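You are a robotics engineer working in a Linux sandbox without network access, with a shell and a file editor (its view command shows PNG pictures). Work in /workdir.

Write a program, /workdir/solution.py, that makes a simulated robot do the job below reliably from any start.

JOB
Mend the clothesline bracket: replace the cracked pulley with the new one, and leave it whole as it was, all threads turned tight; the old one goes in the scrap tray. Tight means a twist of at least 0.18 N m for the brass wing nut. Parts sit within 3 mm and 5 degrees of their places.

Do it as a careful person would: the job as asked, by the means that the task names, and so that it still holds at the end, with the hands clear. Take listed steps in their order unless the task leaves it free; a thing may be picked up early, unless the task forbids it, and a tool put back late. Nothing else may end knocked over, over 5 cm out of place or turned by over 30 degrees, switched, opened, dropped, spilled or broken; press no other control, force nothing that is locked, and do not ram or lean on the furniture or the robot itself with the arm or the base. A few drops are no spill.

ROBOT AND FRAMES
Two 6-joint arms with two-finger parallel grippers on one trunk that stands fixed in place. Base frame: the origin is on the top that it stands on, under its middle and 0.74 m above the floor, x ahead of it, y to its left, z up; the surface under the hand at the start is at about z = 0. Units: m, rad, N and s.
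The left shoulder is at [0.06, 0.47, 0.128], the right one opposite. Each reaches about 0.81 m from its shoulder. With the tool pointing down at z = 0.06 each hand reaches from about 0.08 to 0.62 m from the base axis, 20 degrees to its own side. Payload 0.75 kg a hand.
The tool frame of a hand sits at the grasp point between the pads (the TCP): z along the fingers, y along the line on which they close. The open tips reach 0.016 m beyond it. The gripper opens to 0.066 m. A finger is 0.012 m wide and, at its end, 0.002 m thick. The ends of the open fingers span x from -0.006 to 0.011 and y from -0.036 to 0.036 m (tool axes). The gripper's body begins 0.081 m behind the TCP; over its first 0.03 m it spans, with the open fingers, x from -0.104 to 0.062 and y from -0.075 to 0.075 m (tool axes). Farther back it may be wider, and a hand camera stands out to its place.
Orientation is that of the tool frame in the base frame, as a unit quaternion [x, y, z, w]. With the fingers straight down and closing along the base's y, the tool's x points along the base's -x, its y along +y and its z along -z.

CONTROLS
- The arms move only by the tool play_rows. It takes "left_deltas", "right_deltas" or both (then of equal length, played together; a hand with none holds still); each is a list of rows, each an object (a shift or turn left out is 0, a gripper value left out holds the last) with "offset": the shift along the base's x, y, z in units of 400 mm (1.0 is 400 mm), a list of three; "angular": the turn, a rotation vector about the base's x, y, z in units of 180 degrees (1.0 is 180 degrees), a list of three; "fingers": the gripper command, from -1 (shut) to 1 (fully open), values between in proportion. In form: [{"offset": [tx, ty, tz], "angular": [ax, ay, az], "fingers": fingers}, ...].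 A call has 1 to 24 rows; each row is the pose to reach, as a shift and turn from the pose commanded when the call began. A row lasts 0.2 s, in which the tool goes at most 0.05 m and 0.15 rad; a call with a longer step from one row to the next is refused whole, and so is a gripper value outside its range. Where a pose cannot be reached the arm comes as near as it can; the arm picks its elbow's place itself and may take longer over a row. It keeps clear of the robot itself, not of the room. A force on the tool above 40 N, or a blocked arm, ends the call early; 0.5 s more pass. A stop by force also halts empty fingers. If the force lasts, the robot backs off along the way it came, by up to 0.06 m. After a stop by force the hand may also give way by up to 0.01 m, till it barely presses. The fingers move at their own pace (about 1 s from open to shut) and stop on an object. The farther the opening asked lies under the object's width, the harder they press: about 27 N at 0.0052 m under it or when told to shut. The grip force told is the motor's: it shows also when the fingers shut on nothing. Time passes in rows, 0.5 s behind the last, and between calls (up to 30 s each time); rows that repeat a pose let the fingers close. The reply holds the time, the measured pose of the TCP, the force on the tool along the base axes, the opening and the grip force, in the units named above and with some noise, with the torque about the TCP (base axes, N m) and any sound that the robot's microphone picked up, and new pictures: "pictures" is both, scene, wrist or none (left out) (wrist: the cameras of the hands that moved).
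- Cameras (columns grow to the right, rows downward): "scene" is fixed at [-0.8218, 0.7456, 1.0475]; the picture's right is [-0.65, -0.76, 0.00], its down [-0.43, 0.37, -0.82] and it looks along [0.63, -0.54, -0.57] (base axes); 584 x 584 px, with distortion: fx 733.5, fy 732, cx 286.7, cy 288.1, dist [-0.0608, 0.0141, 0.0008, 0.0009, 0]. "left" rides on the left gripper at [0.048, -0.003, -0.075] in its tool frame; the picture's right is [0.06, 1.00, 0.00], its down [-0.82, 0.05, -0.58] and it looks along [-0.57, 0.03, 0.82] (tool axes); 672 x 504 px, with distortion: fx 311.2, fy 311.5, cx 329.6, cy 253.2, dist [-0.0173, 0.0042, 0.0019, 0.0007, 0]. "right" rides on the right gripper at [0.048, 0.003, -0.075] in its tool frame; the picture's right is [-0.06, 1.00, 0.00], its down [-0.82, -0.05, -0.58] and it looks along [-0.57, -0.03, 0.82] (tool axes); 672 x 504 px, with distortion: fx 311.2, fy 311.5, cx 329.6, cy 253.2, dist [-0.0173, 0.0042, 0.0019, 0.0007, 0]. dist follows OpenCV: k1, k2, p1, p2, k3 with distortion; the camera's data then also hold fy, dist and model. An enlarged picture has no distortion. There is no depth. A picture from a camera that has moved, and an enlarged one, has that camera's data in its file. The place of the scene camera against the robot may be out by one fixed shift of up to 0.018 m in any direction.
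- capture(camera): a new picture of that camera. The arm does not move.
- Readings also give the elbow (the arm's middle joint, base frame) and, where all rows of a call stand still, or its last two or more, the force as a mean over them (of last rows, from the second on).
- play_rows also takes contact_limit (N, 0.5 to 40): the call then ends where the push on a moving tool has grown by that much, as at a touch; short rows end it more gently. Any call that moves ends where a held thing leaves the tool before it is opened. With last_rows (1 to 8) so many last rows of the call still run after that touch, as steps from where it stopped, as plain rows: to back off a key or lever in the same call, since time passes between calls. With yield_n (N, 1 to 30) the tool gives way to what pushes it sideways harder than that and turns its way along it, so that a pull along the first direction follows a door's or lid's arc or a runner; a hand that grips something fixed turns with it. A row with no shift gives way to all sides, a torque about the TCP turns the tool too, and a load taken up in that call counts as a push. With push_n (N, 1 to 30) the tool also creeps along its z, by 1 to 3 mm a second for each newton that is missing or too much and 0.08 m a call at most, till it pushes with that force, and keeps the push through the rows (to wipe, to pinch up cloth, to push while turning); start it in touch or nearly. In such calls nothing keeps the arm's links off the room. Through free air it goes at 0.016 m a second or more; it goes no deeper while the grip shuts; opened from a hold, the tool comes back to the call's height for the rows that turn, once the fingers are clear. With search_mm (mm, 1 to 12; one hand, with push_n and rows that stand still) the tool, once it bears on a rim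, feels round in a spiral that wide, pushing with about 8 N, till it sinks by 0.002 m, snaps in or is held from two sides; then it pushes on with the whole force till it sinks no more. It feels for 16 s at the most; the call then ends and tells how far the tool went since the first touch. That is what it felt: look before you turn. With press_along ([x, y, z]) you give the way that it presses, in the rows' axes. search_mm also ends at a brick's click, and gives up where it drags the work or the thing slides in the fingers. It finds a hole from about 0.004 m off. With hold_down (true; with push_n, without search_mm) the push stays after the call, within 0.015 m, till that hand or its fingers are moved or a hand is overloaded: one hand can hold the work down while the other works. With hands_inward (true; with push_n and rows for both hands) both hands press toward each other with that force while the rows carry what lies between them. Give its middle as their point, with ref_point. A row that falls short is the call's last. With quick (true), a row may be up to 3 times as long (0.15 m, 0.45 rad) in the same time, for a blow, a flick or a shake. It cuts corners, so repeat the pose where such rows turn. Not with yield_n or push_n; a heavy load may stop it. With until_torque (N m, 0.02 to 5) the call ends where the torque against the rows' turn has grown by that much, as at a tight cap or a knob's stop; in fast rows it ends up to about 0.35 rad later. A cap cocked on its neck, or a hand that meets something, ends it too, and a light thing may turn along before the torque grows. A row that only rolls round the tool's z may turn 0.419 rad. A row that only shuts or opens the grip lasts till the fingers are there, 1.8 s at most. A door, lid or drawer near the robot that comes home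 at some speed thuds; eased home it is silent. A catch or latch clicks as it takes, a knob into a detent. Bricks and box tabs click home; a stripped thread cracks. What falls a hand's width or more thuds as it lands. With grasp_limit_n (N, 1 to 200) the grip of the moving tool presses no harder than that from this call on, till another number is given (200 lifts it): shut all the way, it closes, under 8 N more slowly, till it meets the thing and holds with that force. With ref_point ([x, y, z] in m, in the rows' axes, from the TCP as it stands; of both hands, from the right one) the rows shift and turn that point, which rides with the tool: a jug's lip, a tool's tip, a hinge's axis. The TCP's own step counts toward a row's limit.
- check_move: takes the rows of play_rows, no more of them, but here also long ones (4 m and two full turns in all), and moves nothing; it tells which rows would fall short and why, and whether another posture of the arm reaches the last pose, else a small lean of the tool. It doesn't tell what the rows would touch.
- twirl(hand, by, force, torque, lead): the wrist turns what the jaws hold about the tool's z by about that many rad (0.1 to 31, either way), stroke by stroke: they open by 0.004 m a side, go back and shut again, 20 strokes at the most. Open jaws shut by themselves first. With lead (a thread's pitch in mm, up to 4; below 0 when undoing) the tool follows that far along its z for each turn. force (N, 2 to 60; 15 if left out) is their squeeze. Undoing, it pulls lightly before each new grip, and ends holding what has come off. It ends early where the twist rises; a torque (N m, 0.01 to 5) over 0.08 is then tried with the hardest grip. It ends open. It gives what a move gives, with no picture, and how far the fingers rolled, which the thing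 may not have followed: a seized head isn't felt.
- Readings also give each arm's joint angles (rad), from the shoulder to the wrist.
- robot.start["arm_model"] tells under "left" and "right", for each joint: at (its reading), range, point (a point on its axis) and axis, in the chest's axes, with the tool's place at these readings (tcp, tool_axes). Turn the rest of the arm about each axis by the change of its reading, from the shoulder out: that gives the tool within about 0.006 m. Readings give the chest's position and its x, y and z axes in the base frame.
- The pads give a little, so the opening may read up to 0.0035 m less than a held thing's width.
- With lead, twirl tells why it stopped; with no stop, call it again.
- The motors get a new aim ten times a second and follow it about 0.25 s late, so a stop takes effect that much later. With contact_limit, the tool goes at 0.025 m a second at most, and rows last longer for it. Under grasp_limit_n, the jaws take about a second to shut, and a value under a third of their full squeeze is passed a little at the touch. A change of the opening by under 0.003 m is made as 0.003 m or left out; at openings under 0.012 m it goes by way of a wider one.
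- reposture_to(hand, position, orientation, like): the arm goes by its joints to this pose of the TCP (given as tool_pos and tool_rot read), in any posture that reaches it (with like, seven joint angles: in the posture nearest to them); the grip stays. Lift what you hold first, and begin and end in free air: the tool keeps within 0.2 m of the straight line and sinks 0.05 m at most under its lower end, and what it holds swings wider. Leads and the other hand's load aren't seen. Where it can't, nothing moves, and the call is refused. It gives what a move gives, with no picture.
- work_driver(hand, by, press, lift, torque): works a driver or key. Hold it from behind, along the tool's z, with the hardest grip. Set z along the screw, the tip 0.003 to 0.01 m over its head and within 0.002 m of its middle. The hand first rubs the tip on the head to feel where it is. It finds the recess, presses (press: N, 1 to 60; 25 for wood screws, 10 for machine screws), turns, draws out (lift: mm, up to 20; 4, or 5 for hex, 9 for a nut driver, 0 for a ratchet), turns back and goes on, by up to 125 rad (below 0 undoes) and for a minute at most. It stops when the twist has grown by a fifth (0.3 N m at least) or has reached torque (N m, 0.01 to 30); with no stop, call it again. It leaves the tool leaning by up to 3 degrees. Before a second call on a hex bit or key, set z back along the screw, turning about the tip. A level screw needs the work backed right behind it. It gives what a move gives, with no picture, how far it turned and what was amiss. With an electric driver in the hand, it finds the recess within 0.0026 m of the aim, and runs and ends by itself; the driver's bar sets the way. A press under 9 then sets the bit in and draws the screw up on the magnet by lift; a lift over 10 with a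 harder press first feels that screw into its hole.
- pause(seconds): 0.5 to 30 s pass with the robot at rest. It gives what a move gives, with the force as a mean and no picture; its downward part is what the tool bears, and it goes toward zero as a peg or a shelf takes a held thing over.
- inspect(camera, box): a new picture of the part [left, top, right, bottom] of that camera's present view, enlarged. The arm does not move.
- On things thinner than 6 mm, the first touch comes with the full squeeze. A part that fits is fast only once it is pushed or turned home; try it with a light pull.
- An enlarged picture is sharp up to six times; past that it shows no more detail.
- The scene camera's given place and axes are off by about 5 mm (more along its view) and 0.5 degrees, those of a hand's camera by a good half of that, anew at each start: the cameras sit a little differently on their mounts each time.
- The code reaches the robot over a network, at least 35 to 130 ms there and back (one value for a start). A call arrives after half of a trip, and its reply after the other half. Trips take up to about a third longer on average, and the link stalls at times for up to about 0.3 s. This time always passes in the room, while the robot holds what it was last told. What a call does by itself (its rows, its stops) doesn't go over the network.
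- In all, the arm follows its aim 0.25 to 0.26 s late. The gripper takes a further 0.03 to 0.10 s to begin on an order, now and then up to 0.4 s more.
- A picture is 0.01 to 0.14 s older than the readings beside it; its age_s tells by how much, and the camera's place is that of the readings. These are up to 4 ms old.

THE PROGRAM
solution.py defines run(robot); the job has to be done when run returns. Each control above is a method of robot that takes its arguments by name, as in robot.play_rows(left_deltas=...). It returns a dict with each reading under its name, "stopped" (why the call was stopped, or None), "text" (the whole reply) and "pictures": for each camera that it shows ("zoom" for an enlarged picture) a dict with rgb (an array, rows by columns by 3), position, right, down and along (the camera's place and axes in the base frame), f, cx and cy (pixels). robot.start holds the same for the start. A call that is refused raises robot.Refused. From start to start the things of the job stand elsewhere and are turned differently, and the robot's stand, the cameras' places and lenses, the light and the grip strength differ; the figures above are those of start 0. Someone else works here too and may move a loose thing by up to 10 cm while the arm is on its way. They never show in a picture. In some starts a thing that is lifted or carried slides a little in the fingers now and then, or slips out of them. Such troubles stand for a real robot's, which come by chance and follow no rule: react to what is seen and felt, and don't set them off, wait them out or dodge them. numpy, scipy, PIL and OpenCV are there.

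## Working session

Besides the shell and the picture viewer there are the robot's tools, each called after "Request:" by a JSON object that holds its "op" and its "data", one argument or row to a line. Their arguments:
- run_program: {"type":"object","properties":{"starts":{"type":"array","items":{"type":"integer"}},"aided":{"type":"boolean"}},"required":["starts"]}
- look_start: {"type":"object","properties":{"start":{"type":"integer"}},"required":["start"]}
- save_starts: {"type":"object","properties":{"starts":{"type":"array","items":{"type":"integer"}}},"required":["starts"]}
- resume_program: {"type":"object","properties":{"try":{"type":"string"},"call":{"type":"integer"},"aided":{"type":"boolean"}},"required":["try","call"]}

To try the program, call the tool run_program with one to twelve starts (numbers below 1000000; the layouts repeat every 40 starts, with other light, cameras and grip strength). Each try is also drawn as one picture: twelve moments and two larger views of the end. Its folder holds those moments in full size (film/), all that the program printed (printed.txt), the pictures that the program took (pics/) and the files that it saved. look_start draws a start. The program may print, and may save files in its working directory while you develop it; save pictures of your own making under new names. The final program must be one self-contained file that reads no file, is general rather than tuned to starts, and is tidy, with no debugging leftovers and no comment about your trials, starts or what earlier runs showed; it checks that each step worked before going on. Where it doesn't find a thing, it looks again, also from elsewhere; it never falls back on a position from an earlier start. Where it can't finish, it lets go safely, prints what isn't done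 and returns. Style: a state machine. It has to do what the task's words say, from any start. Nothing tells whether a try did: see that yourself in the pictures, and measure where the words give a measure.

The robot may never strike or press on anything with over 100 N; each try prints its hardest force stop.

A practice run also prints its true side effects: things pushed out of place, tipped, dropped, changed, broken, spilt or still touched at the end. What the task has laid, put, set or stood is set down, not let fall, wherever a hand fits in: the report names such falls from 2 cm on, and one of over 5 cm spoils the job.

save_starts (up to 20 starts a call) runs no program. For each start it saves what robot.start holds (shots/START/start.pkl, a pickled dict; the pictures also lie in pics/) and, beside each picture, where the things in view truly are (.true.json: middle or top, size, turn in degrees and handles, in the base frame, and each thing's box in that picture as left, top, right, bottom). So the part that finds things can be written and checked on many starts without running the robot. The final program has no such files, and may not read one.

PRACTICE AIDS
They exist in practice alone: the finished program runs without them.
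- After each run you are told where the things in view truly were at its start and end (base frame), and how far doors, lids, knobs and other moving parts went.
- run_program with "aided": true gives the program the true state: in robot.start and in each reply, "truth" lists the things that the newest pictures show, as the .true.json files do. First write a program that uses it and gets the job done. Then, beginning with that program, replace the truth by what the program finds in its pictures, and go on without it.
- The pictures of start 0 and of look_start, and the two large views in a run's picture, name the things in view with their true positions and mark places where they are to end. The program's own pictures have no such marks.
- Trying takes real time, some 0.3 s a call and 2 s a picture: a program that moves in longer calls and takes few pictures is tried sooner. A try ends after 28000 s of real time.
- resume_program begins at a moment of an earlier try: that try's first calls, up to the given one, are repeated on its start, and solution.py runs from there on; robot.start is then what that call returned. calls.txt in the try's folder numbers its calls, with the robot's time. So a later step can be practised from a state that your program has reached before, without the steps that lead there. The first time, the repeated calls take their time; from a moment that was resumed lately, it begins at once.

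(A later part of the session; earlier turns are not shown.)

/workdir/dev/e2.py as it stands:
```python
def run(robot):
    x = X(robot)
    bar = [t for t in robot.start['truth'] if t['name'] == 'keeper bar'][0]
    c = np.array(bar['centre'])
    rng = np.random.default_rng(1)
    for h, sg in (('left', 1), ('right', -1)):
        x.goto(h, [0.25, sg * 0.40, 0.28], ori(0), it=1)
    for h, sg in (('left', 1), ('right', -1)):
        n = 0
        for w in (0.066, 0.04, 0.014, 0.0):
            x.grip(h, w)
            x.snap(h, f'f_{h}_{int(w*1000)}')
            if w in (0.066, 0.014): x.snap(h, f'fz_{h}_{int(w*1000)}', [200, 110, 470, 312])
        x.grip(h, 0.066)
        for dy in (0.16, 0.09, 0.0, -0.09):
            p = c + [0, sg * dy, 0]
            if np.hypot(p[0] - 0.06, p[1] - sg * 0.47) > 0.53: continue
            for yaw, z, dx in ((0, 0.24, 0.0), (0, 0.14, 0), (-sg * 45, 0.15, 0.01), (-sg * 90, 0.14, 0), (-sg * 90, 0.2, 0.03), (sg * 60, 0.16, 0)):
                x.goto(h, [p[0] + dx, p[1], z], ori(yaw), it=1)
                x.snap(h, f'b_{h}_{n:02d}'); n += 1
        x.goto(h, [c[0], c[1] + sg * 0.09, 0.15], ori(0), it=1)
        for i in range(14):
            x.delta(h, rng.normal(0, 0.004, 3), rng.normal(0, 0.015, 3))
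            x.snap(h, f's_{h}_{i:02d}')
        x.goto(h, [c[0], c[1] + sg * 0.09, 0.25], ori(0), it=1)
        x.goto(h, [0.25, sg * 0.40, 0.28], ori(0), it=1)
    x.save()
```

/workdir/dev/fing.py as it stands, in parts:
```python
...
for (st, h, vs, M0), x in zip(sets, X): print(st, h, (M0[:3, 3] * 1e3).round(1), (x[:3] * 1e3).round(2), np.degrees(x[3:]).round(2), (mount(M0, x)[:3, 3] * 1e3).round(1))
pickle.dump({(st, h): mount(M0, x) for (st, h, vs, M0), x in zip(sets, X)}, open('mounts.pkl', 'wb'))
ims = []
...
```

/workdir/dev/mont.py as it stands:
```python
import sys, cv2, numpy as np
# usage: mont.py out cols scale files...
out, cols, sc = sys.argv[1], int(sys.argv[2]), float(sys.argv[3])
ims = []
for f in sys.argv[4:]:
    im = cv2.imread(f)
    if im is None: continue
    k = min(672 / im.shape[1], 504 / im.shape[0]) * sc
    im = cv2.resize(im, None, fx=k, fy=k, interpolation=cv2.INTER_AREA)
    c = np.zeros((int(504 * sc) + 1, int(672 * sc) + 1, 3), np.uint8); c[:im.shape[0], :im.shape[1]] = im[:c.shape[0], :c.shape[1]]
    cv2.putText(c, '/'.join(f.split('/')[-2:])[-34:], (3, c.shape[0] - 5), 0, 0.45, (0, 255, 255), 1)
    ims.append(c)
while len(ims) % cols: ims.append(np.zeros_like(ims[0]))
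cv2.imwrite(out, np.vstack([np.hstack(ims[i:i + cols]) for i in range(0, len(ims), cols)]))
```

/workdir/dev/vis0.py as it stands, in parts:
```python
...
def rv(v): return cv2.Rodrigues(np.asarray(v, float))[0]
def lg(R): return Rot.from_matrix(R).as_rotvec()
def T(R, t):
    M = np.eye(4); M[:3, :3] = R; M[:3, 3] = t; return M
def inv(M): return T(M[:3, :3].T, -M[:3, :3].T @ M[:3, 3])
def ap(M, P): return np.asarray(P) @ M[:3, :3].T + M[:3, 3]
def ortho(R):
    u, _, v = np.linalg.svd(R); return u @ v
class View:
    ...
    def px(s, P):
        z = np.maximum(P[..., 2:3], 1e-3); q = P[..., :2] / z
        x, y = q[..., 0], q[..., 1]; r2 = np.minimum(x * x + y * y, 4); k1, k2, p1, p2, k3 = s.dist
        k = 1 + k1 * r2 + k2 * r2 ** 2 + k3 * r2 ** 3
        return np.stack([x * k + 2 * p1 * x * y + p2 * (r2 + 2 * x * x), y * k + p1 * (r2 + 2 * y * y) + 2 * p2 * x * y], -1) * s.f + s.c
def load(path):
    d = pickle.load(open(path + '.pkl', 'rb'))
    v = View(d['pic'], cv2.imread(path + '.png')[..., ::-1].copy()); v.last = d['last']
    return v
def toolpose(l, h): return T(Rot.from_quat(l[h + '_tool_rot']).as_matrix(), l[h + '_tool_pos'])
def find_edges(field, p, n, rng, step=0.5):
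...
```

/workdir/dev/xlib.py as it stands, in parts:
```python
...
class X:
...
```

```bash
cd /workdir/dev && cat > br0.py <<'EOF'
from vis0 import *
import json
def circle(c, r, n):
    a = np.linspace(0, 2 * np.pi, n, endpoint=False); e = np.stack([np.cos(a), np.sin(a), 0 * a], 1)
    return np.array(c) + r * e, e
def hit_box(P, eye, lo, hi):
    d = eye - P; d = np.where(abs(d) < 1e-9, 1e-9, d)
    a, b = (np.array(lo) - P) / d, (np.array(hi) - P) / d
    t0, t1 = np.minimum(a, b).max(1), np.maximum(a, b).min(1)
    return (t0 < t1) & (t1 > 0.01)
def pulley_outline(c, eye, R=0.028, hh=0.009):
    P, e = circle(c, R, 90)
    near = ((eye - P) * e).sum(1)
    P[:, 2] += np.where(near > 0, -hh, hh)
    ok = (abs(near) > 0.0) 
    return P[ok], e[ok]
def contours(eye, g=None):
    out = []
    for y in (-0.09, 0.09):
        P, e = pulley_outline([0, y, 0.068], eye)
        ok = ~hit_box(P, eye, [-.014, -.114, .077], [.014, .114, .089]) & ~hit_box(P, eye, [-.008, y - .019, .088], [.008, y + .019, .11])
        out.append(('green', P[ok], e[ok]))
    for s in (-1, 1):
        y = np.linspace(-.105, .105, 60); P = np.stack([0 * y + s * .012, y, 0 * y + .088], 1)
        ok = (abs(abs(y) - .09) > .024)
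        out.append(('gray', P[ok], np.tile([s, 0, 0.], (ok.sum(), 1))))
    P, e = circle([0, 0, .088], 0.0036, 16); out.append(('hole', P, e))
    return out
def fields(v):
    im = cv2.GaussianBlur(v.rgb.astype(np.float32), (0, 0), 0.8); r, g, b = im[..., 0], im[..., 1], im[..., 2]
    v.fields = {'green': r - g, 'gray': -b, 'hole': b}
    v.dark = cv2.dilate((im.max(2) < 50).astype(np.uint8), np.ones((5, 5), np.uint8))
    v.green = ((g - r) / (g + r + 20) > 0.15)
def normals(v, M, P, e):
    p = v.px(ap(M, P)); t = v.px(ap(M, P + 1e-4 * np.cross([0, 0, 1], e))) - p
    n = np.stack([t[:, 1], -t[:, 0]], 1); n /= np.linalg.norm(n, axis=1)[:, None]
    n *= np.sign(((v.px(ap(M, P + 1e-4 * e)) - p) * n).sum(1))[:, None]
    return p, n
def measure(v, M, rng, kinds):
    eye = inv(M)[:3, 3]; O = []
    for kind, P, e in contours(eye):
        if kind not in kinds or not len(P): continue
        p, n = normals(v, M, P, e); d, s = find_edges(v.fields[kind], p, n, rng)
        q = p + d[:, None] * n; h, w = v.dark.shape
        ok = (s > 4) & (q > 3).all(1) & (q[:, 0] < w - 4) & (q[:, 1] < h - 4) & (ap(M, P)[:, 2] > 0.02)
        qi = np.clip((q + 2 * n).round().astype(int), 0, [w - 1, h - 1])
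        if kind != 'hole': ok &= v.dark[qi[:, 1], qi[:, 0]] == 0
        O.append((P[ok], q[ok], n[ok], np.full(ok.sum(), kind, object)))
    return [np.concatenate(x) for x in zip(*O)]
def fit(v, M0, sig):
    x = np.zeros(6); mk = lambda x: T(rv(x[3:]), x[:3]) @ M0
    best = -1
    eye = inv(M0)[:3, 3]; cs = [c for c in contours(eye) if c[0] == 'green']; P = np.vstack([c[1] for c in cs]); e = np.vstack([c[2] for c in cs])
    G = cv2.GaussianBlur(v.green.astype(np.float32), (0, 0), 3)
    for a in np.arange(-.13, .131, .012):
        for b in np.arange(-.13, .131, .012):
            M = mk(np.r_[0, 0, 0, a, b, 0]); f = lambda Q: cv2.remap(G, *v.px(ap(M, Q)).T[:, None].astype(np.float32), 1).sum()
            sc = f(P - .003 * e) - f(P + .003 * e)
            if sc > best: best = sc; x = np.r_[0, 0, 0, a, b, 0]
    for rng, kinds in ((20, ['green']), (14, ['green']), (8, ['green']), (4, ['green']), (3, ['green', 'gray', 'hole']), (2, ['green', 'gray', 'hole'])):
        P, q, n, k = measure(v, mk(x), rng, kinds)
        if len(P) < 20: return None
        def res(x): return np.r_[((v.px(ap(mk(x), P)) - q) * n).sum(1) / max(0.3, rng / 8), x / sig]
        o = least_squares(res, x, loss='cauchy', x_scale=sig, max_nfev=8); x = o.x
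    r = ((v.px(ap(mk(x), P)) - q) * n).sum(1)
    return mk(x), r, k, q, np.linalg.inv(o.jac.T @ o.jac)
if __name__ == '__main__':
    mounts = pickle.load(open('mounts.pkl', 'rb')); out = []
    for st in (0, 3, 30, 6):
        c = [t for t in json.load(open(f'../shots/{st}/pics/000_scene.true.json'))['things'] if t['name'] == 'keeper bar'][0]['centre']
        B = T(np.eye(3), [c[0], c[1], 0])
        for f in sorted(glob.glob(f'../runs/004_start{st}/[bs]_*.png')):
            h = f.split('/')[-1].split('_')[1]; v = load(f[:-4]); fields(v)
            read = toolpose(v.last, h); M0 = inv(read @ mounts[st, h]) @ B
            o = fit(v, M0, np.array([.01, .01, .01, .06, .06, .06]))
            if o is None: print(f, 'fail'); continue
            M, r, k, q, C = o; true = B @ inv(M) @ inv(mounts[st, h])
            sd = np.sqrt(np.diag(C))
            out.append(dict(st=st, h=h, f=f, read=read, true=true, M=M, C=C, last=v.last, n=len(r), med=np.median(abs(r))))
            if st == 0: print(f[-15:-4], read[:3, 3].round(3), 'dp', ((true - read)[:3, 3] * 1e3).round(1), 'dr', np.degrees(lg(true[:3, :3] @ read[:3, :3].T)).round(1), len(r), [round(float(np.median(r[k == x])), 2) for x in ('green', 'gray', 'hole') if (k == x).any()], np.median(abs(r)).round(2), np.degrees(sd[3:]).max().round(2))
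            im = v.rgb[..., ::-1].copy()
            for a, b in zip(q, r): cv2.circle(im, tuple(a.round().astype(int)), 1, (255, 0, 0) if abs(b) < 0.8 else (0, 0, 255), -1)
            cv2.imwrite(f[:-4].replace('/b_', '/ob_').replace('/s_', '/os_') + '.jpg', im)
    pickle.dump(out, open('poses.pkl', 'wb'))
EOF
time python3 br0.py 2>&1 | grep -v s_left | tail -42
```

```text
/b_right_04 [ 0.221 -0.266  0.194] dp [3.6 2.7 3.5] dr [-0.8 -2.2 -0.3] 188 [0.12, -0.14, -0.07] 0.19 0.16
/b_right_05 [ 0.2   -0.263  0.169] dp [4.7 7.7 3.8] dr [-1.2 -1.3  0.2] 35 [0.0] 0.11 3.2
/b_right_06 [ 0.193 -0.198  0.234] dp [1.2 6.2 0.8] dr [ 0.5 -2.4 -0.7] 193 [0.36, -0.13, 0.1] 0.23 0.15
/b_right_07 [ 0.196 -0.191  0.145] dp [-0.5  7.2  0.4] dr [-0.  -2.7 -0.4] 141 [0.23, -0.04, 0.26] 0.24 0.17
/b_right_08 [ 0.201 -0.198  0.146] dp [1.2 6.3 1.2] dr [-0.2 -1.7  0.4] 107 [-0.0, -0.25, -1.06] 0.19 0.26
/b_right_09 [ 0.199 -0.193  0.144] dp [0.9 5.6 1.6] dr [-0.1 -2.2 -0. ] 177 [0.13, -0.15, 0.14] 0.23 0.11
/b_right_10 [ 0.219 -0.196  0.194] dp [2.3 5.6 1.7] dr [-0.4 -2.2 -0.4] 182 [0.14, -0.17, 0.01] 0.2 0.15
/b_right_11 [ 0.202 -0.193  0.167] dp [-0.3  8.8  2. ] dr [-0.3 -3.4 -0.2] 77 [0.04, -0.18] 0.15 0.85
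/b_right_12 [ 0.194 -0.109  0.232] dp [-0.7  7.3  1. ] dr [ 0.9 -2.6 -0.9] 190 [0.38, -0.19, 0.09] 0.28 0.15
/b_right_13 [ 0.196 -0.102  0.146] dp [-0.8 10.6 -0.2] dr [-0.4 -1.9 -0.5] 150 [0.2, -0.06, 0.19] 0.22 0.12
/b_right_14 [ 0.199 -0.107  0.145] dp [-2.3  6.7 -1.4] dr [ 0.8 -4.1 -0.2] 110 [0.04, -0.23, 0.14] 0.15 0.13
/b_right_15 [ 0.2   -0.103  0.144] dp [-0.4  5.8  2.1] dr [ 0.2 -2.3 -0. ] 103 [0.19, -0.26, 0.19] 0.23 0.2
/b_right_16 [ 0.222 -0.105  0.195] dp [ 0.3  4.8 -0.9] dr [ 1.1 -2.3 -0.7] 103 [0.33, -0.16, 0.3] 0.26 0.27
/b_right_17 [ 0.2   -0.104  0.166] dp [-2.6 14.  -8.4] dr [-2.8 -5.7 -1.2] 91 [-0.0, 0.0, 0.68] 0.16 0.2
/b_right_18 [ 0.194 -0.016  0.232] dp [-2.1  7.2  1.3] dr [ 1.4 -2.4 -1.3] 185 [0.27, -0.13, 0.25] 0.26 0.16
/b_right_19 [ 0.194 -0.015  0.136] dp [-2.5  7.1  0.6] dr [ 1.8 -2.  -0.2] 113 [0.04, -0.05, 0.25] 0.18 0.3
/b_right_20 [ 0.2   -0.015  0.15 ] dp [-3.2  1.8  1.7] dr [ 4.  -3.1  0.3] 79 [0.02, -0.16] 0.16 0.63
/b_right_21 [ 0.201 -0.014  0.14 ] dp [-1.6  4.3  1.5] dr [ 2.3 -2.2 -0.5] 63 [0.05, -0.5] 0.2 0.64
/b_right_22 [ 0.22  -0.016  0.205] dp [-1.4 -2.2  2.2] dr [ 4.2 -2.5 -1.3] 51 [0.07, -0.25] 0.19 1.29
/b_right_23 [ 0.2   -0.014  0.163] dp [3.5 2.7 1.6] dr [ 4.4  0.3 -2.5] 108 [-0.04, -0.09, 1.83] 0.32 0.32
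/s_right_00 [ 0.194 -0.193  0.15 ] dp [-0.6  7.6  0.7] dr [-0.3 -2.8 -0.4] 145 [0.28, -0.1, 0.11] 0.27 0.18
/s_right_01 [ 0.196 -0.193  0.147] dp [-0.1  7.3  0.6] dr [-0.3 -2.7 -0.3] 136 [0.13, -0.1, -0.01] 0.23 0.17
/s_right_02 [ 0.2   -0.189  0.146] dp [-0.4  6.9  0.6] dr [-0.3 -2.7 -0.3] 142 [0.25, -0.09, 0.11] 0.27 0.19
/s_right_03 [ 0.2   -0.189  0.146] dp [-0.4  7.3  0.9] dr [-0.5 -2.7 -0.4] 138 [0.16, -0.13, 0.12] 0.21 0.16
/s_right_04 [ 0.202 -0.19   0.145] dp [-0.4  7.5  1.1] dr [-0.4 -2.6 -0.3] 141 [0.13, -0.11, 0.18] 0.22 0.18
/s_right_05 [ 0.205 -0.187  0.144] dp [-0.4  7.   0.5] dr [-0.2 -2.7 -0.2] 142 [0.33, -0.07, 0.28] 0.28 0.18
/s_right_06 [ 0.21  -0.193  0.135] dp [-0.5  6.6  1.1] dr [-0.6 -2.7 -0.2] 127 [0.08, -0.12, 0.22] 0.23 0.18
/s_right_07 [ 0.208 -0.193  0.132] dp [-0.3  6.6  0.7] dr [-0.3 -2.5  0. ] 128 [0.05, -0.15, 0.36] 0.26 0.17
/s_right_08 [ 0.206 -0.192  0.13 ] dp [-0.6  5.7  1.1] dr [ 1.6 -1.8  4.9] 60 [-0.01, 0.01] 0.19 0.54
/s_right_09 [ 0.204 -0.195  0.122] dp [-0.9  6.8  0.7] dr [-0.7 -2.8 -0.3] 108 [0.12, -0.06, 0.38] 0.24 0.21
/s_right_10 [ 0.206 -0.197  0.121] dp [-0.8  6.7  0.7] dr [-0.7 -2.8 -0.4] 111 [0.09, -0.12, 0.26] 0.21 0.19
/s_right_11 [ 0.209 -0.2    0.121] dp [-1.   6.6  0.8] dr [-0.7 -2.9 -0.2] 113 [0.07, -0.1, 0.36] 0.23 0.15
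/s_right_12 [ 0.207 -0.2    0.113] dp [-0.6  6.4  0.7] dr [-0.6 -2.9 -0.2] 101 [0.09, -0.08, 0.44] 0.25 0.16
/s_right_13 [ 0.202 -0.198  0.114] dp [-0.8  6.3  0.5] dr [-0.7 -2.8 -0.3] 98 [0.07, 0.03, 0.3] 0.21 0.18
../runs/004_start3/b_right_01.png fail
../runs/004_start3/s_right_09.png fail
../runs/004_start3/s_right_11.png fail
../runs/004_start3/s_right_12.png fail
../runs/004_start3/s_right_13.png fail
../runs/004_start30/b_left_01.png fail
../runs/004_start30/b_left_05.png fail
../runs/004_start30/b_left_17.png fail
real	1m15.934s
user	1m13.541s
sys	0m2.399s
```

```bash
cd /workdir; R=runs/004_start; python3 dev/mont.py pics/v.png 3 0.8 ${R}0/ob_right_{05,14,17,22}.jpg ${R}0/os_right_13.jpg ${R}3/b_right_01.png
```

```text
(no output)
```

View /workdir/pics/v.png

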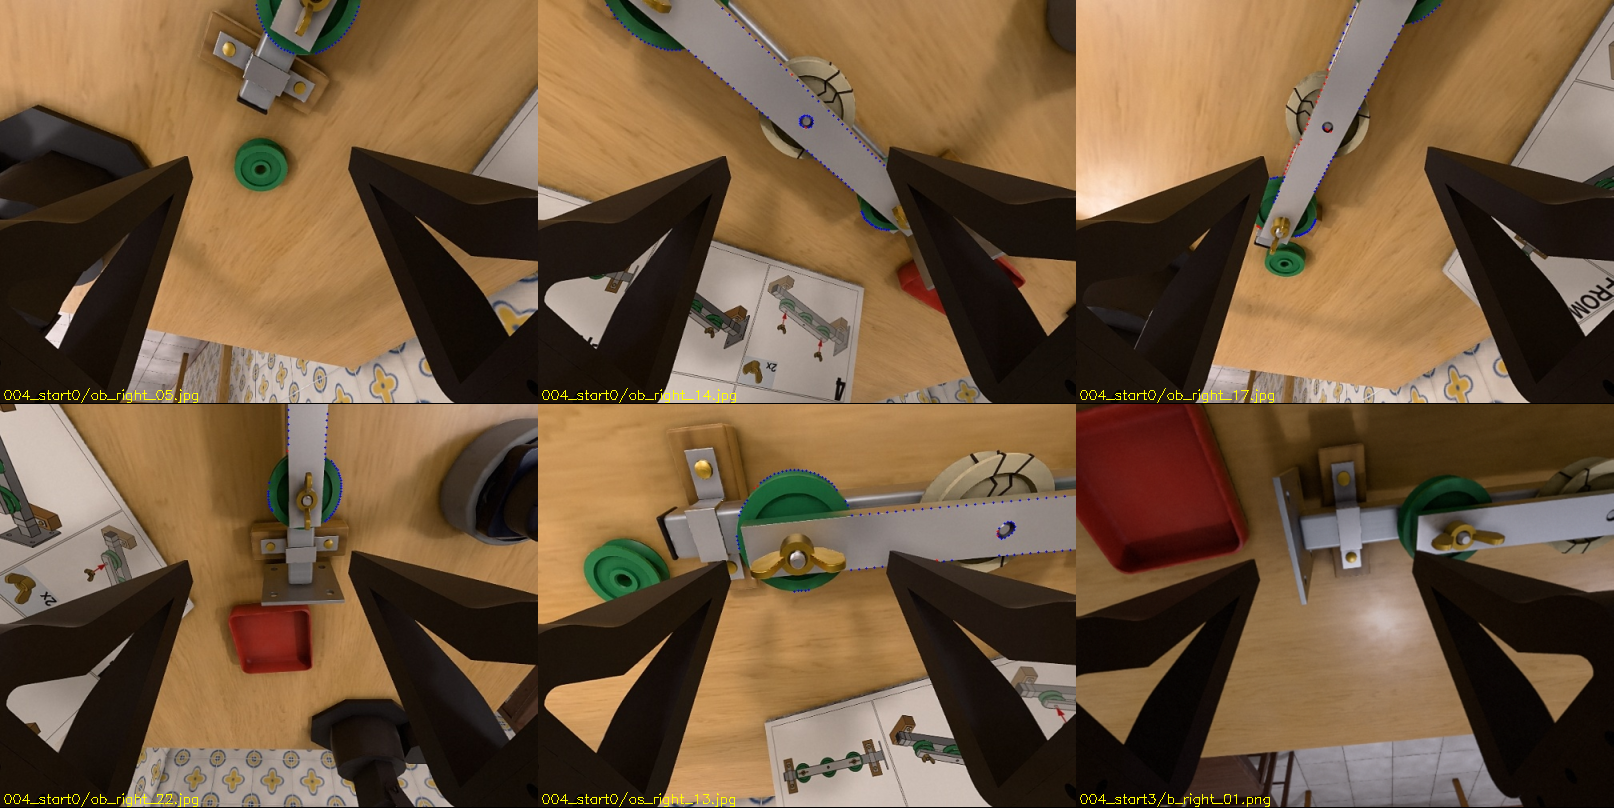

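```bash
cd /workdir/dev && cat > kin0.py <<'EOF'
from vis0 import *
J = [0, 1, 3, 4, 5, 6]
class Kin:
    def __init__(s, m, chest):
        s.at = np.array(m['at'])[J]; s.p = np.array(m['point'])[J] + chest; s.a = np.array(m['axis'])[J]; s.a /= np.linalg.norm(s.a, axis=1)[:, None]
        s.home = T(ortho(np.array(m['tool_axes']).T), np.array(m['tcp']) + chest)
    def fk(s, q):
        M = np.eye(4); P = []; A = []
        for p, a, d in zip(s.p, s.a, q - s.at):
            P.append(ap(M, p)); A.append(M[:3, :3] @ a); R = rv(a * d); M = M @ T(R, p - R @ p)
        return M @ s.home, np.array(P), np.array(A)
    def jac(s, q):
        M, P, A = s.fk(q); return np.vstack([np.cross(A, M[:3, 3] - P).T, A.T])
    def ik(s, M, q):
        for i in range(8):
            N = s.fk(q)[0]; q = q + np.linalg.solve(s.jac(q), np.r_[M[:3, 3] - N[:3, 3], lg(M[:3, :3] @ N[:3, :3].T)])
        return q
EOF
cat > cal0.py <<'EOF'
from kin0 import *
D = [d for d in pickle.load(open('poses.pkl', 'rb')) if d['n'] > 100 and d['med'] < 0.35 and np.degrees(np.sqrt(np.diag(d['C'])[3:])).max() < 0.35]
mounts = pickle.load(open('mounts.pkl', 'rb'))
keys = sorted(set((d['st'], d['h']) for d in D)); print([(k, sum((d['st'], d['h']) == k for d in D)) for k in keys])
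for d in D:
    s = pickle.load(open(f"../shots/{d['st']}/start.pkl", 'rb')); k = Kin(s['arm_model'][d['h']], np.array([0, 0, .128]))
    q = np.array(d['last'][d['h'] + '_joint angles'])[J]; M, P, A = k.fk(q); d['fkerr'] = (M - d['read'])[:3, 3]
    d['J'] = k.jac(q); d['q'] = q
    g = np.array([0, 0, -1.])
    masses = [(0.5 * (P[1] + P[2]), 0.5, 2), (0.5 * (P[2] + P[4]), 0.5, 3), (0.5 * (P[4] + M[:3, 3]), 0.7, 6)]
    d['tau'] = np.array([sum(m * A[j] @ np.cross(c - P[j], g) for c, m, n in masses if j < n) for j in range(6)])
    d['e'] = np.r_[(d['true'] - d['read'])[:3, 3], lg(d['true'][:3, :3] @ d['read'][:3, :3].T)]
print('fk err', np.abs([d['fkerr'] for d in D]).max(0))
def res(x, raw=False):
    gl = x[:9]; X = x[9:].reshape(len(keys), -1); r = []
    for d in D:
        y = X[keys.index((d['st'], d['h']))]; R = d['read'][:3, :3]
        dq = y[:6] + d['tau'] * np.r_[0, gl[3] + y[15], gl[4] + y[16], gl[5], gl[6], 0]
        e = d['J'] @ dq + np.r_[R @ (gl[:3] + y[6:9]) + y[12:15], R @ y[9:12]]
        r.append((d['e'] - e) / np.r_[[.0004] * 3, [.004] * 3])
    if raw: return np.array(r) * np.r_[[.4] * 3, [np.degrees(.004)] * 3]
    return np.r_[np.concatenate(r), (X / np.r_[[.03] * 6, [.0003] * 3, [.004] * 3, [.0003] * 3, .02, .02]).ravel(), gl / np.r_[.005, .0001, .005, [1] * 6]]
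o = least_squares(res, np.zeros(9 + 17 * len(keys)), loss='cauchy', x_scale=0.01, max_nfev=25)
print('tool shift', o.x[:3] * 1e3, 'sag', o.x[3:7])
for k, y in zip(keys, o.x[9:].reshape(len(keys), -1)): print(k, np.degrees(y[:6]).round(2), (y[6:9] * 1e3).round(1), np.degrees(y[9:12]).round(2), (y[12:15] * 1e3).round(1), y[15:].round(3))
r = res(o.x, True); print('median abs', np.median(abs(r), 0), '90%', np.percentile(abs(r), 90, axis=0))
for d, a in zip(D, r):
    if d['st'] == 6 and '/b_' in d['f']: print(d['f'][-15:-4], d['read'][:3, 3].round(3), a.round(1), d['q'].round(2))
EOF
time python3 cal0.py
```

```text
[((0, 'left'), 22), ((0, 'right'), 28), ((3, 'left'), 22), ((3, 'right'), 5), ((6, 'left'), 20), ((6, 'right'), 24), ((30, 'left'), 16), ((30, 'right'), 20)]
fk err [0.0009 0.0007 0.0008]
tool shift [ 2.0887 -0.0147 -7.3936] sag [ 0.0022  0.0056 -0.0006  0.0001]
(0, 'left') [-1.3   0.33  0.52  1.8   0.45 -0.44] [ 0.1 -0.3  9.1] [-0.1   0.39  0.15] [ 0.1  0.  15. ] [0.009 0.003]
(0, 'right') [ 0.7  -0.   -0.24 -2.37 -0.52  1.  ] [-0.3  0.1  2.9] [-0.05 -0.36  0.58] [-3.6  6.4 -4.4] [-0.002 -0.002]
(3, 'left') [-0.16  0.56  0.11 -0.71  0.9   0.82] [-8.1  3.5 -0.1] [-0.39  0.13 -0.29] [-4.4 -3.5  0.1] [-0.003  0.001]
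(3, 'right') [-0.34 -0.24  0.3   1.16  0.09  0.61] [36.3 -0.2 -0. ] [-0.74 -0.24  0.19] [ -2.  -12.2   0. ] [0.001 0.001]
(6, 'left') [-0.9   0.15  0.43  1.77  0.34  0.69] [ 1.4 -0.2 -7.6] [-0.46 -0.05 -0.3 ] [0.  1.9 0. ] [0.01  0.002]
(6, 'right') [-0.24  0.78  0.    1.62 -0.34 -1.17] [-0.1 -0.1  0.3] [-0.05 -0.33 -0.87] [ 0.1  0.1 -0.6] [-0.011 -0.002]
(30, 'left') [ 0.59 -0.2   0.17 -0.85 -1.1  -1.18] [-0.   0.1 -3.6] [ 0.21 -0.2   0.7 ] [  0.   -2.3 -12.3] [-0.004  0.002]
(30, 'right') [-0.32  0.2   0.25  1.21  1.34 -0.24] [ 0.1  0.4 -0. ] [ 0.59  0.21 -0.02] [7.4 0.1 1.2] [0.003 0.001]
median abs [0.2756 0.4489 0.2924 0.2216 0.2612 0.19  ] 90% [2.2314 3.3816 2.2198 1.0989 2.3803 2.0098]
6/b_left_00 [0.198 0.058 0.235] [-1.2 -3.   4.5  1.1  2.1 -0.1] [ 1.25  0.27  1.18 -0.01  1.69  1.25]
6/b_left_03 [0.199 0.054 0.139] [-0.4  1.1  0.  -0.5  3.6  0.1] [ 1.24  0.3   1.47  0.01  1.38 -0.32]
6/b_left_04 [0.222 0.056 0.201] [ 0.3  0.8  1.1 -0.4  3.5 -0.3] [ 1.2   0.3   1.26  0.    1.58 -0.38]
6/b_left_06 [ 0.194 -0.015  0.235] [ 1.7  6.8 -2.4 -1.7  2.7 -1.1] [1.3  0.61 0.63 0.01 1.91 1.31]
6/b_left_09 [ 0.2   -0.016  0.141] [-1.2 -0.3  0.2 -0.4  3.3 -0.3] [ 1.28  0.55  1.06  0.03  1.54 -0.29]
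6/b_left_10 [ 0.22  -0.016  0.209] [ 1.3  0.1  1.1 -0.3  3.7 -0.9] [ 1.25  0.59  0.77  0.01  1.78 -0.32]
/b_right_00 [ 0.196 -0.266  0.239] [-1.8  0.9  3.2 -0.6 -0.2 -0.1] [ 0.99 -0.38  1.91 -0.01  1.61  0.99]
/b_right_03 [ 0.2   -0.263  0.142] [-0.1 -2.2  1.2  0.1  0.4  0.2] [ 0.97 -0.32  2.19  0.01  1.27 -0.59]
/b_right_04 [ 0.22  -0.265  0.197] [ 1.2 -1.8  2.4 -0.1  0.5  0.3] [ 0.9  -0.31  2.    0.01  1.46 -0.68]
/b_right_06 [ 0.194 -0.197  0.238] [ 0.1 -0.   1.6  0.3  0.3  0.2] [ 1.11 -0.17  1.73  0.01  1.6   1.12]
/b_right_07 [ 0.195 -0.194  0.145] [ 0.9 -0.4 -0.7  0.4  0.4 -0.1] [ 1.12 -0.14  2.01 -0.    1.26  1.11]
/b_right_08 [ 0.201 -0.196  0.145] [-2.2  0.2  0.2  0.  -1.4 -0.2] [ 1.09 -0.12  1.98  0.    1.29  0.3 ]
/b_right_09 [ 0.199 -0.193  0.142] [ 0.1 -0.   0.6  0.2  0.3  0.2] [ 1.09 -0.12  2.    0.02  1.26 -0.48]
/b_right_10 [ 0.221 -0.195  0.194] [ 2.3  0.2  0.7 -0.2  1.3  0.4] [ 1.04 -0.12  1.82  0.    1.46 -0.54]
/b_right_12 [ 0.194 -0.107  0.236] [ 0.8 -2.5  0.4  1.1  0.4  0.2] [1.21 0.11 1.41 0.01 1.64 1.22]
/b_right_13 [ 0.196 -0.103  0.144] [ 3.4 -3.2 -2.8  2.3  2.2  0.4] [1.22 0.13 1.69 0.   1.31 1.21]
/b_right_14 [ 0.201 -0.107  0.146] [-1.6 -0.6 -2.3  0.7 -1.9  0.2] [1.19 0.14 1.67 0.01 1.35 0.4 ]
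/b_right_18 [ 0.196 -0.016  0.235] [ 1.2 -2.4  0.7  1.1  0.5  0.2] [1.28 0.45 0.92 0.01 1.79 1.29]
/b_right_23 [ 0.2   -0.014  0.162] [-0.4 -3.5  1.9  1.9 -0.3  0.6] [ 1.28  0.45  1.16 -0.01  1.57  2.33]
real	0m30.986s
user	0m33.512s
sys	0m0.396s
```

```bash
cd /workdir/dev && python3 - <<'EOF'
exec(open('cal0.py').read().split("def res(")[0])
for k in [(6,'left'),(6,'right'),(0,'right'),(30,'right'),(3,'left')]:
    print(k); n=0
    for d in D:
        if (d['st'],d['h'])!=k: continue
        if '/s_' in d['f']:
            n+=1
            if n>5: continue
        R=d['read'][:3,:3]; e=d['e'].copy(); e[:3]-=R@np.array([0.001,0,0])
        print(d['f'][-14:-4].replace('right','').replace('left','')[-5:], d['read'][:3,3].round(2), int(np.degrees(np.arctan2(-R[1,0],-R[0,0]))), 'dq',np.degrees(np.linalg.solve(d['J'],e)).round(1), 'e',(d['e'][:3]*1e3).round(1), np.degrees(d['e'][3:]).round(1))
EOF
```

```text
[((0, 'left'), 22), ((0, 'right'), 28), ((3, 'left'), 22), ((3, 'right'), 5), ((6, 'left'), 20), ((6, 'right'), 24), ((30, 'left'), 16), ((30, 'right'), 20)]
fk err [0.0009 0.0007 0.0008]
(6, 'left')
b__00 [0.2  0.06 0.24] 0 dq [-1.   2.7 -6.4  3.2  7.3  0.8] e [-4.8  0.6 12.9] [2.3 4.1 1.6]
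b__03 [0.2  0.05 0.14] -89 dq [-2.5 -0.8 -0.5  5.   3.1 -1.1] e [-0.8 10.1  8.6] [0.2 5.3 2.4]
b__04 [0.22 0.06 0.2 ] -90 dq [-2.5  0.  -1.8  4.7  3.9 -0.9] e [-0.   8.8  9.4] [0.2 5.2 1.5]
b__06 [ 0.19 -0.02  0.23] 0 dq [-2.2 -1.8  2.2  4.8  0.6 -0.4] e [0.1 9.9 5.1] [-0.3  4.6  0.3]
b__09 [ 0.2  -0.02  0.14] -89 dq [-2.1 -0.3 -0.9  4.6  3.1 -0.5] e [-0.1  8.6  7.6] [0.5 5.  1.7]
b__10 [ 0.22 -0.02  0.21] -90 dq [-2.5  1.2 -3.7  5.1  4.6 -0.7] e [2.5 8.  8.3] [0.5 5.4 0.6]
s__00 [ 0.19 -0.01  0.15] 0 dq [-1.6  1.1 -3.2  3.8  4.8  0.5] e [-1.8  4.4  7.8] [1.6 4.4 2. ]
s__01 [ 0.19 -0.01  0.15] 0 dq [-1.6  0.6 -2.4  4.   4.1  0.3] e [-1.9  5.   7.6] [1.2 4.5 1.9]
s__02 [ 0.19 -0.01  0.15] 0 dq [-1.6  0.8 -2.7  4.   4.4  0.3] e [-2.   4.7  7.8] [1.3 4.5 1.9]
s__03 [ 0.19 -0.01  0.15] 1 dq [-1.7  0.7 -2.4  4.1  4.2  0.2] e [-1.8  5.1  7.8] [1.2 4.6 1.8]
s__04 [ 0.18 -0.01  0.15] 1 dq [-1.7  1.3 -3.6  4.1  5.2  0.7] e [-1.8  3.9  8.4] [1.7 4.7 2.1]
(6, 'right')
b__00 [ 0.2  -0.27  0.24] 0 dq [ 1.   0.7 -1.8  0.9  1.7 -0.7] e [-6.4  5.4  6.4] [0.  1.  1.7]
b__03 [ 0.2  -0.26  0.14] 89 dq [-1.2 -0.4 -0.5  2.3  1.2 -3.4] e [-2.9 -0.9  4.5] [1.1 1.9 1.5]
b__04 [ 0.22 -0.26  0.2 ] 90 dq [-1.3  0.3 -1.3  2.2  1.5 -3.5] e [-1.   0.4  5.6] [1.  2.  1.9]
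b__06 [ 0.19 -0.2   0.24] 0 dq [-0.2  0.4 -1.2  1.7  0.9 -2.1] e [-4.6  3.9  4.5] [0.8 1.5 2. ]
b__07 [ 0.19 -0.19  0.15] 0 dq [-0.5 -0.  -0.4  1.9  0.4 -2.2] e [-4.3  2.3  2.1] [0.8 1.6 1.2]
b__08 [ 0.2  -0.2   0.15] 45 dq [ 1.  -0.7  0.1  0.3 -0.1 -0.2] e [-6.6  1.7  3.1] [ 0.7 -0.   1.1]
b__09 [ 0.2  -0.19  0.14] 89 dq [-0.7 -0.1 -0.6  2.2  0.7 -2.9] e [-2.8  0.8  3.5] [0.9 1.8 1.5]
b__10 [ 0.22 -0.2   0.19] 90 dq [-1.4  0.9 -1.7  2.8  1.6 -3.7] e [-0.3  1.9  3.5] [0.7 2.9 1.9]
b__12 [ 0.19 -0.11  0.24] 0 dq [-0.6 -0.6  0.2  2.1 -0.4 -2.6] e [-4.1  1.   2.8] [1.5 1.8 2.1]
b__13 [ 0.2  -0.1   0.14] 0 dq [-2.1 -1.   1.4  4.3 -1.6 -4.9] e [-1.8 -0.9 -0.4] [2.6 3.5 1.8]
b__14 [ 0.2  -0.11  0.15] 45 dq [ 0.8 -1.1  1.4  0.1 -1.8 -0.9] e [-6.   0.5  0.2] [ 1.4 -0.5  1.6]
b__18 [ 0.2  -0.02  0.23] 0 dq [-0.6 -0.7  0.6  2.1 -0.7 -2.5] e [-3.4  0.6  2.8] [1.4 1.8 2.3]
b__23 [ 0.2  -0.01  0.16] -60 dq [-0.2 -1.5  1.6  1.6 -1.6 -2.6] e [-4.5  0.7  3.8] [1.9 1.2 2.4]
s__00 [ 0.19 -0.19  0.15] 0 dq [ 0.1  0.2 -0.8  1.4  0.8 -1.6] e [-5.1  3.2  3.1] [0.4 1.4 1.2]
s__01 [ 0.2  -0.19  0.15] 0 dq [ 0.1  0.2 -0.8  1.3  0.9 -1.4] e [-4.8  3.3  3.2] [0.4 1.2 1.2]
s__02 [ 0.2  -0.19  0.15] 0 dq [ 0.1  0.2 -0.8  1.2  0.8 -1.4] e [-4.9  3.2  3.1] [0.4 1.2 1.2]
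s__03 [ 0.2  -0.19  0.15] -1 dq [ 0.   0.2 -0.7  1.4  0.8 -1.6] e [-4.8  3.1  2.8] [0.4 1.3 1.2]
s__04 [ 0.2  -0.19  0.14] -1 dq [ 0.2  0.1 -0.6  1.2  0.7 -1.3] e [-5.1  3.3  2.6] [0.4 1.1 1.2]
(0, 'right')
b__00 [ 0.2  -0.27  0.24] 0 dq [ 3.   0.8 -1.4 -2.8 -0.2  4. ] e [0.3 7.3 4.1] [-0.9 -2.8 -1.1]
b__03 [ 0.2  -0.26  0.14] 89 dq [ 1.9 -0.1 -0.4 -2.3 -0.5  2.6] e [1.9 2.5 2.4] [-0.5 -2.4 -0. ]
b__04 [ 0.22 -0.27  0.19] 90 dq [ 1.5  0.4 -1.1 -2.2 -0.1  2.1] e [3.6 2.7 3.5] [-0.8 -2.2 -0.3]
b__06 [ 0.19 -0.2   0.23] -1 dq [ 1.4  0.2 -0.4 -1.9 -1.4  2.1] e [1.2 6.2 0.8] [ 0.5 -2.4 -0.7]
b__07 [ 0.2  -0.19  0.14] 0 dq [ 2.1  0.5 -0.6 -2.5 -1.   3.2] e [-0.5  7.2  0.4] [-0.  -2.7 -0.4]
b__08 [ 0.2  -0.2   0.15] 45 dq [ 1.4  0.9 -1.2 -1.7 -0.3  1.5] e [1.2 6.3 1.2] [-0.2 -1.7  0.4]
b__09 [ 0.2  -0.19  0.14] 89 dq [ 1.7  0.4 -0.8 -2.1 -0.6  2.3] e [0.9 5.6 1.6] [-0.1 -2.2 -0. ]
b__10 [ 0.22 -0.2   0.19] 90 dq [ 1.5  0.7 -1.1 -2.1 -0.4  2.2] e [2.3 5.6 1.7] [-0.4 -2.2 -0.4]
b__12 [ 0.19 -0.11  0.23] 0 dq [ 1.4  0.2 -0.4 -2.1 -1.5  2.2] e [-0.7  7.3  1. ] [ 0.9 -2.6 -0.9]
b__13 [ 0.2  -0.1   0.15] 0 dq [ 1.5  1.6 -2.1 -2.   0.2  2.5] e [-0.8 10.6 -0.2] [-0.4 -1.9 -0.5]
b__14 [ 0.2  -0.11  0.14] 45 dq [ 2.4 -0.2  0.5 -3.6 -2.5  3.4] e [-2.3  6.7 -1.4] [ 0.8 -4.1 -0.2]
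b__15 [ 0.2  -0.1   0.14] 89 dq [ 1.5  0.4 -1.  -2.2 -0.4  2. ] e [-0.4  5.8  2.1] [ 0.2 -2.3 -0. ]
b__16 [ 0.22 -0.11  0.2 ] 90 dq [ 1.1 -0.2  0.5 -1.6 -2.2  1.9] e [ 0.3  4.8 -0.9] [ 1.1 -2.3 -0.7]
b__18 [ 0.19 -0.02  0.23] 0 dq [ 1.2 -0.1 -0.2 -1.9 -1.8  2.1] e [-2.1  7.2  1.3] [ 1.4 -2.4 -1.3]
b__19 [ 0.19 -0.02  0.14] 0 dq [ 1.  -0.4  0.5 -1.4 -2.4  1.3] e [-2.5  7.1  0.6] [ 1.8 -2.  -0.2]
b__23 [ 0.2  -0.01  0.16] -59 dq [-1.1 -2.6  3.8  1.7 -5.3  1.4] e [3.5 2.7 1.6] [ 4.4  0.3 -2.5]
s__00 [ 0.19 -0.19  0.15] 0 dq [ 2.3  0.6 -0.8 -2.8 -0.8  3.4] e [-0.6  7.6  0.7] [-0.3 -2.8 -0.4]
s__01 [ 0.2  -0.19  0.15] -1 dq [ 2.1  0.6 -0.8 -2.6 -0.8  3.1] e [-0.1  7.3  0.6] [-0.3 -2.7 -0.3]
s__02 [ 0.2  -0.19  0.15] 0 dq [ 2.1  0.5 -0.7 -2.6 -0.9  3.2] e [-0.4  6.9  0.6] [-0.3 -2.7 -0.3]
s__03 [ 0.2  -0.19  0.15] -1 dq [ 2.2  0.6 -0.9 -2.7 -0.6  3.4] e [-0.4  7.3  0.9] [-0.5 -2.7 -0.4]
s__04 [ 0.2  -0.19  0.15] -1 dq [ 2.1  0.7 -1.  -2.6 -0.5  3.1] e [-0.4  7.5  1.1] [-0.4 -2.6 -0.3]
(30, 'right')
b__03 [ 0.3  -0.16  0.14] 90 dq [-1.7  0.7 -1.8  1.9  3.7 -1.8] e [ 1.7 -7.3  4.7] [-0.9  3.  -0.3]
b__04 [ 0.32 -0.17  0.2 ] 90 dq [-2.1  2.  -3.7  2.1  5.  -2.3] e [ 4.5 -6.4  5.3] [-1.1  3.8  0.1]
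b__06 [ 0.3  -0.1   0.24] 0 dq [-1.2  1.4 -3.1  1.4  4.  -1.2] e [ 1.5 -4.6  5.4] [-1.1  2.4  0.2]
b__09 [ 0.3  -0.09  0.14] 89 dq [-1.5  1.  -2.4  1.8  4.  -1.7] e [ 2.5 -6.3  4.5] [-1.2  3.  -0. ]
b__10 [ 0.32 -0.1   0.2 ] 90 dq [-1.9  2.4 -4.5  2.4  5.4 -2.2] e [ 5.2 -5.7  4.3] [-1.4  3.9  0.4]
b__12 [ 0.3  -0.01  0.24] -2 dq [ -1.5   7.7 -15.9   2.2  10.3  -0.9] e [ 2.9 -8.3  3.9] [-0.9  2.6  0.6]
s__00 [ 0.29 -0.09  0.15] 0 dq [-1.   1.2 -2.6  1.1  4.  -0.7] e [ 0.9 -4.   4.6] [-1.5  2.3 -0.3]
s__01 [ 0.3  -0.09  0.16] -1 dq [-0.8  1.3 -2.7  0.9  4.1 -0.6] e [ 0.6 -3.5  4.7] [-1.6  2.2 -0.2]
s__02 [ 0.3  -0.09  0.15] -1 dq [-1.   1.1 -2.4  1.1  3.8 -0.8] e [ 0.7 -4.2  4.4] [-1.4  2.2 -0.1]
s__03 [ 0.3  -0.09  0.15] -2 dq [-1.1  1.  -2.3  1.3  3.7 -1.1] e [ 1.1 -4.4  4.1] [-1.2  2.4 -0.1]
s__04 [ 0.3  -0.09  0.15] -1 dq [-1.1  1.3 -2.7  1.2  4.1 -1. ] e [ 1.2 -4.2  4.5] [-1.5  2.5 -0.1]
(3, 'left')
b__03 [0.16 0.21 0.14] -89 dq [-0.7 -0.3 -0.7 -1.2  3.   0.4] e [ 4.3 10.1  5.1] [ 2.3 -0.3  0.7]
b__04 [0.18 0.22 0.19] -90 dq [ 1.3 -0.3 -1.4 -2.8  3.4  2.6] e [0.4 8.2 8.8] [ 2.8 -1.8  0.9]
b__06 [0.16 0.14 0.23] 0 dq [ 2.1  1.7 -3.5 -3.   4.6  3.5] e [-2.8  0.4  8.1] [ 3.6 -2.1  1.5]
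b__07 [0.16 0.14 0.15] 0 dq [-0.7  1.2 -2.1 -0.7  4.1  0.7] e [4.2 4.9 3.2] [3.3 0.3 1.2]
b__09 [0.16 0.14 0.14] -89 dq [ 0.1  0.  -0.9 -1.9  2.9  1.6] e [3.6 7.8 4.5] [ 2.4 -1.1  0.9]
b__12 [0.16 0.06 0.23] 1 dq [ 0.6 -0.2 -0.  -2.2  1.5  1.6] e [0.6 6.3 2.1] [ 1.7 -1.9  1.2]
b__13 [0.15 0.06 0.14] 0 dq [-0.8 -1.3  1.9 -0.5 -0.5 -0.2] e [ 5.2  8.7 -0.2] [ 0.2 -0.5  0.5]
b__14 [0.16 0.06 0.15] -45 dq [ 0.8 -0.4  0.4 -2.9  1.   2.3] e [1.8 6.8 1.2] [ 1.7 -2.6  0.9]
b__18 [ 0.16 -0.04  0.23] 0 dq [ 0.5 -7.4 12.  -2.  -5.3  0.4] e [-1.6 12.3  9. ] [-0.3 -1.9  0.8]
b__19 [ 0.15 -0.03  0.13] 0 dq [-0.2 -0.5  0.4 -1.2  1.2  0.7] e [3.9 6.5 2.8] [ 1.2 -1.   0.8]
b__23 [ 0.16 -0.04  0.15] 59 dq [ 0.7 -1.3  1.3 -2.7  0.5  1.4] e [1.5 6.1 5.1] [ 1.1 -2.6  0.9]
s__01 [0.15 0.15 0.16] 0 dq [-0.8  2.  -3.2 -0.5  5.3  0.8] e [4.6 3.7 4.8] [4.  0.8 1.3]
s__02 [0.15 0.15 0.16] 0 dq [-0.7  1.2 -2.1 -0.7  4.   0.8] e [4.2 4.9 3.8] [3.1 0.3 1.1]
s__03 [0.15 0.15 0.16] 1 dq [-0.6  1.3 -2.2 -0.9  4.   1. ] e [4.1 4.6 3.4] [3.3 0.2 1.1]
s__04 [0.14 0.14 0.16] 1 dq [-0.9  0.2 -0.7 -0.5  2.6  0.2] e [4.2 6.8 2.5] [2.1 0.1 0.9]
s__05 [0.14 0.14 0.16] 2 dq [-2.1 -2.7  3.2  0.8 -1.5 -3.4] e [ 5.8 12.8  0.5] [-1.5  0.4 -0.9]
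```

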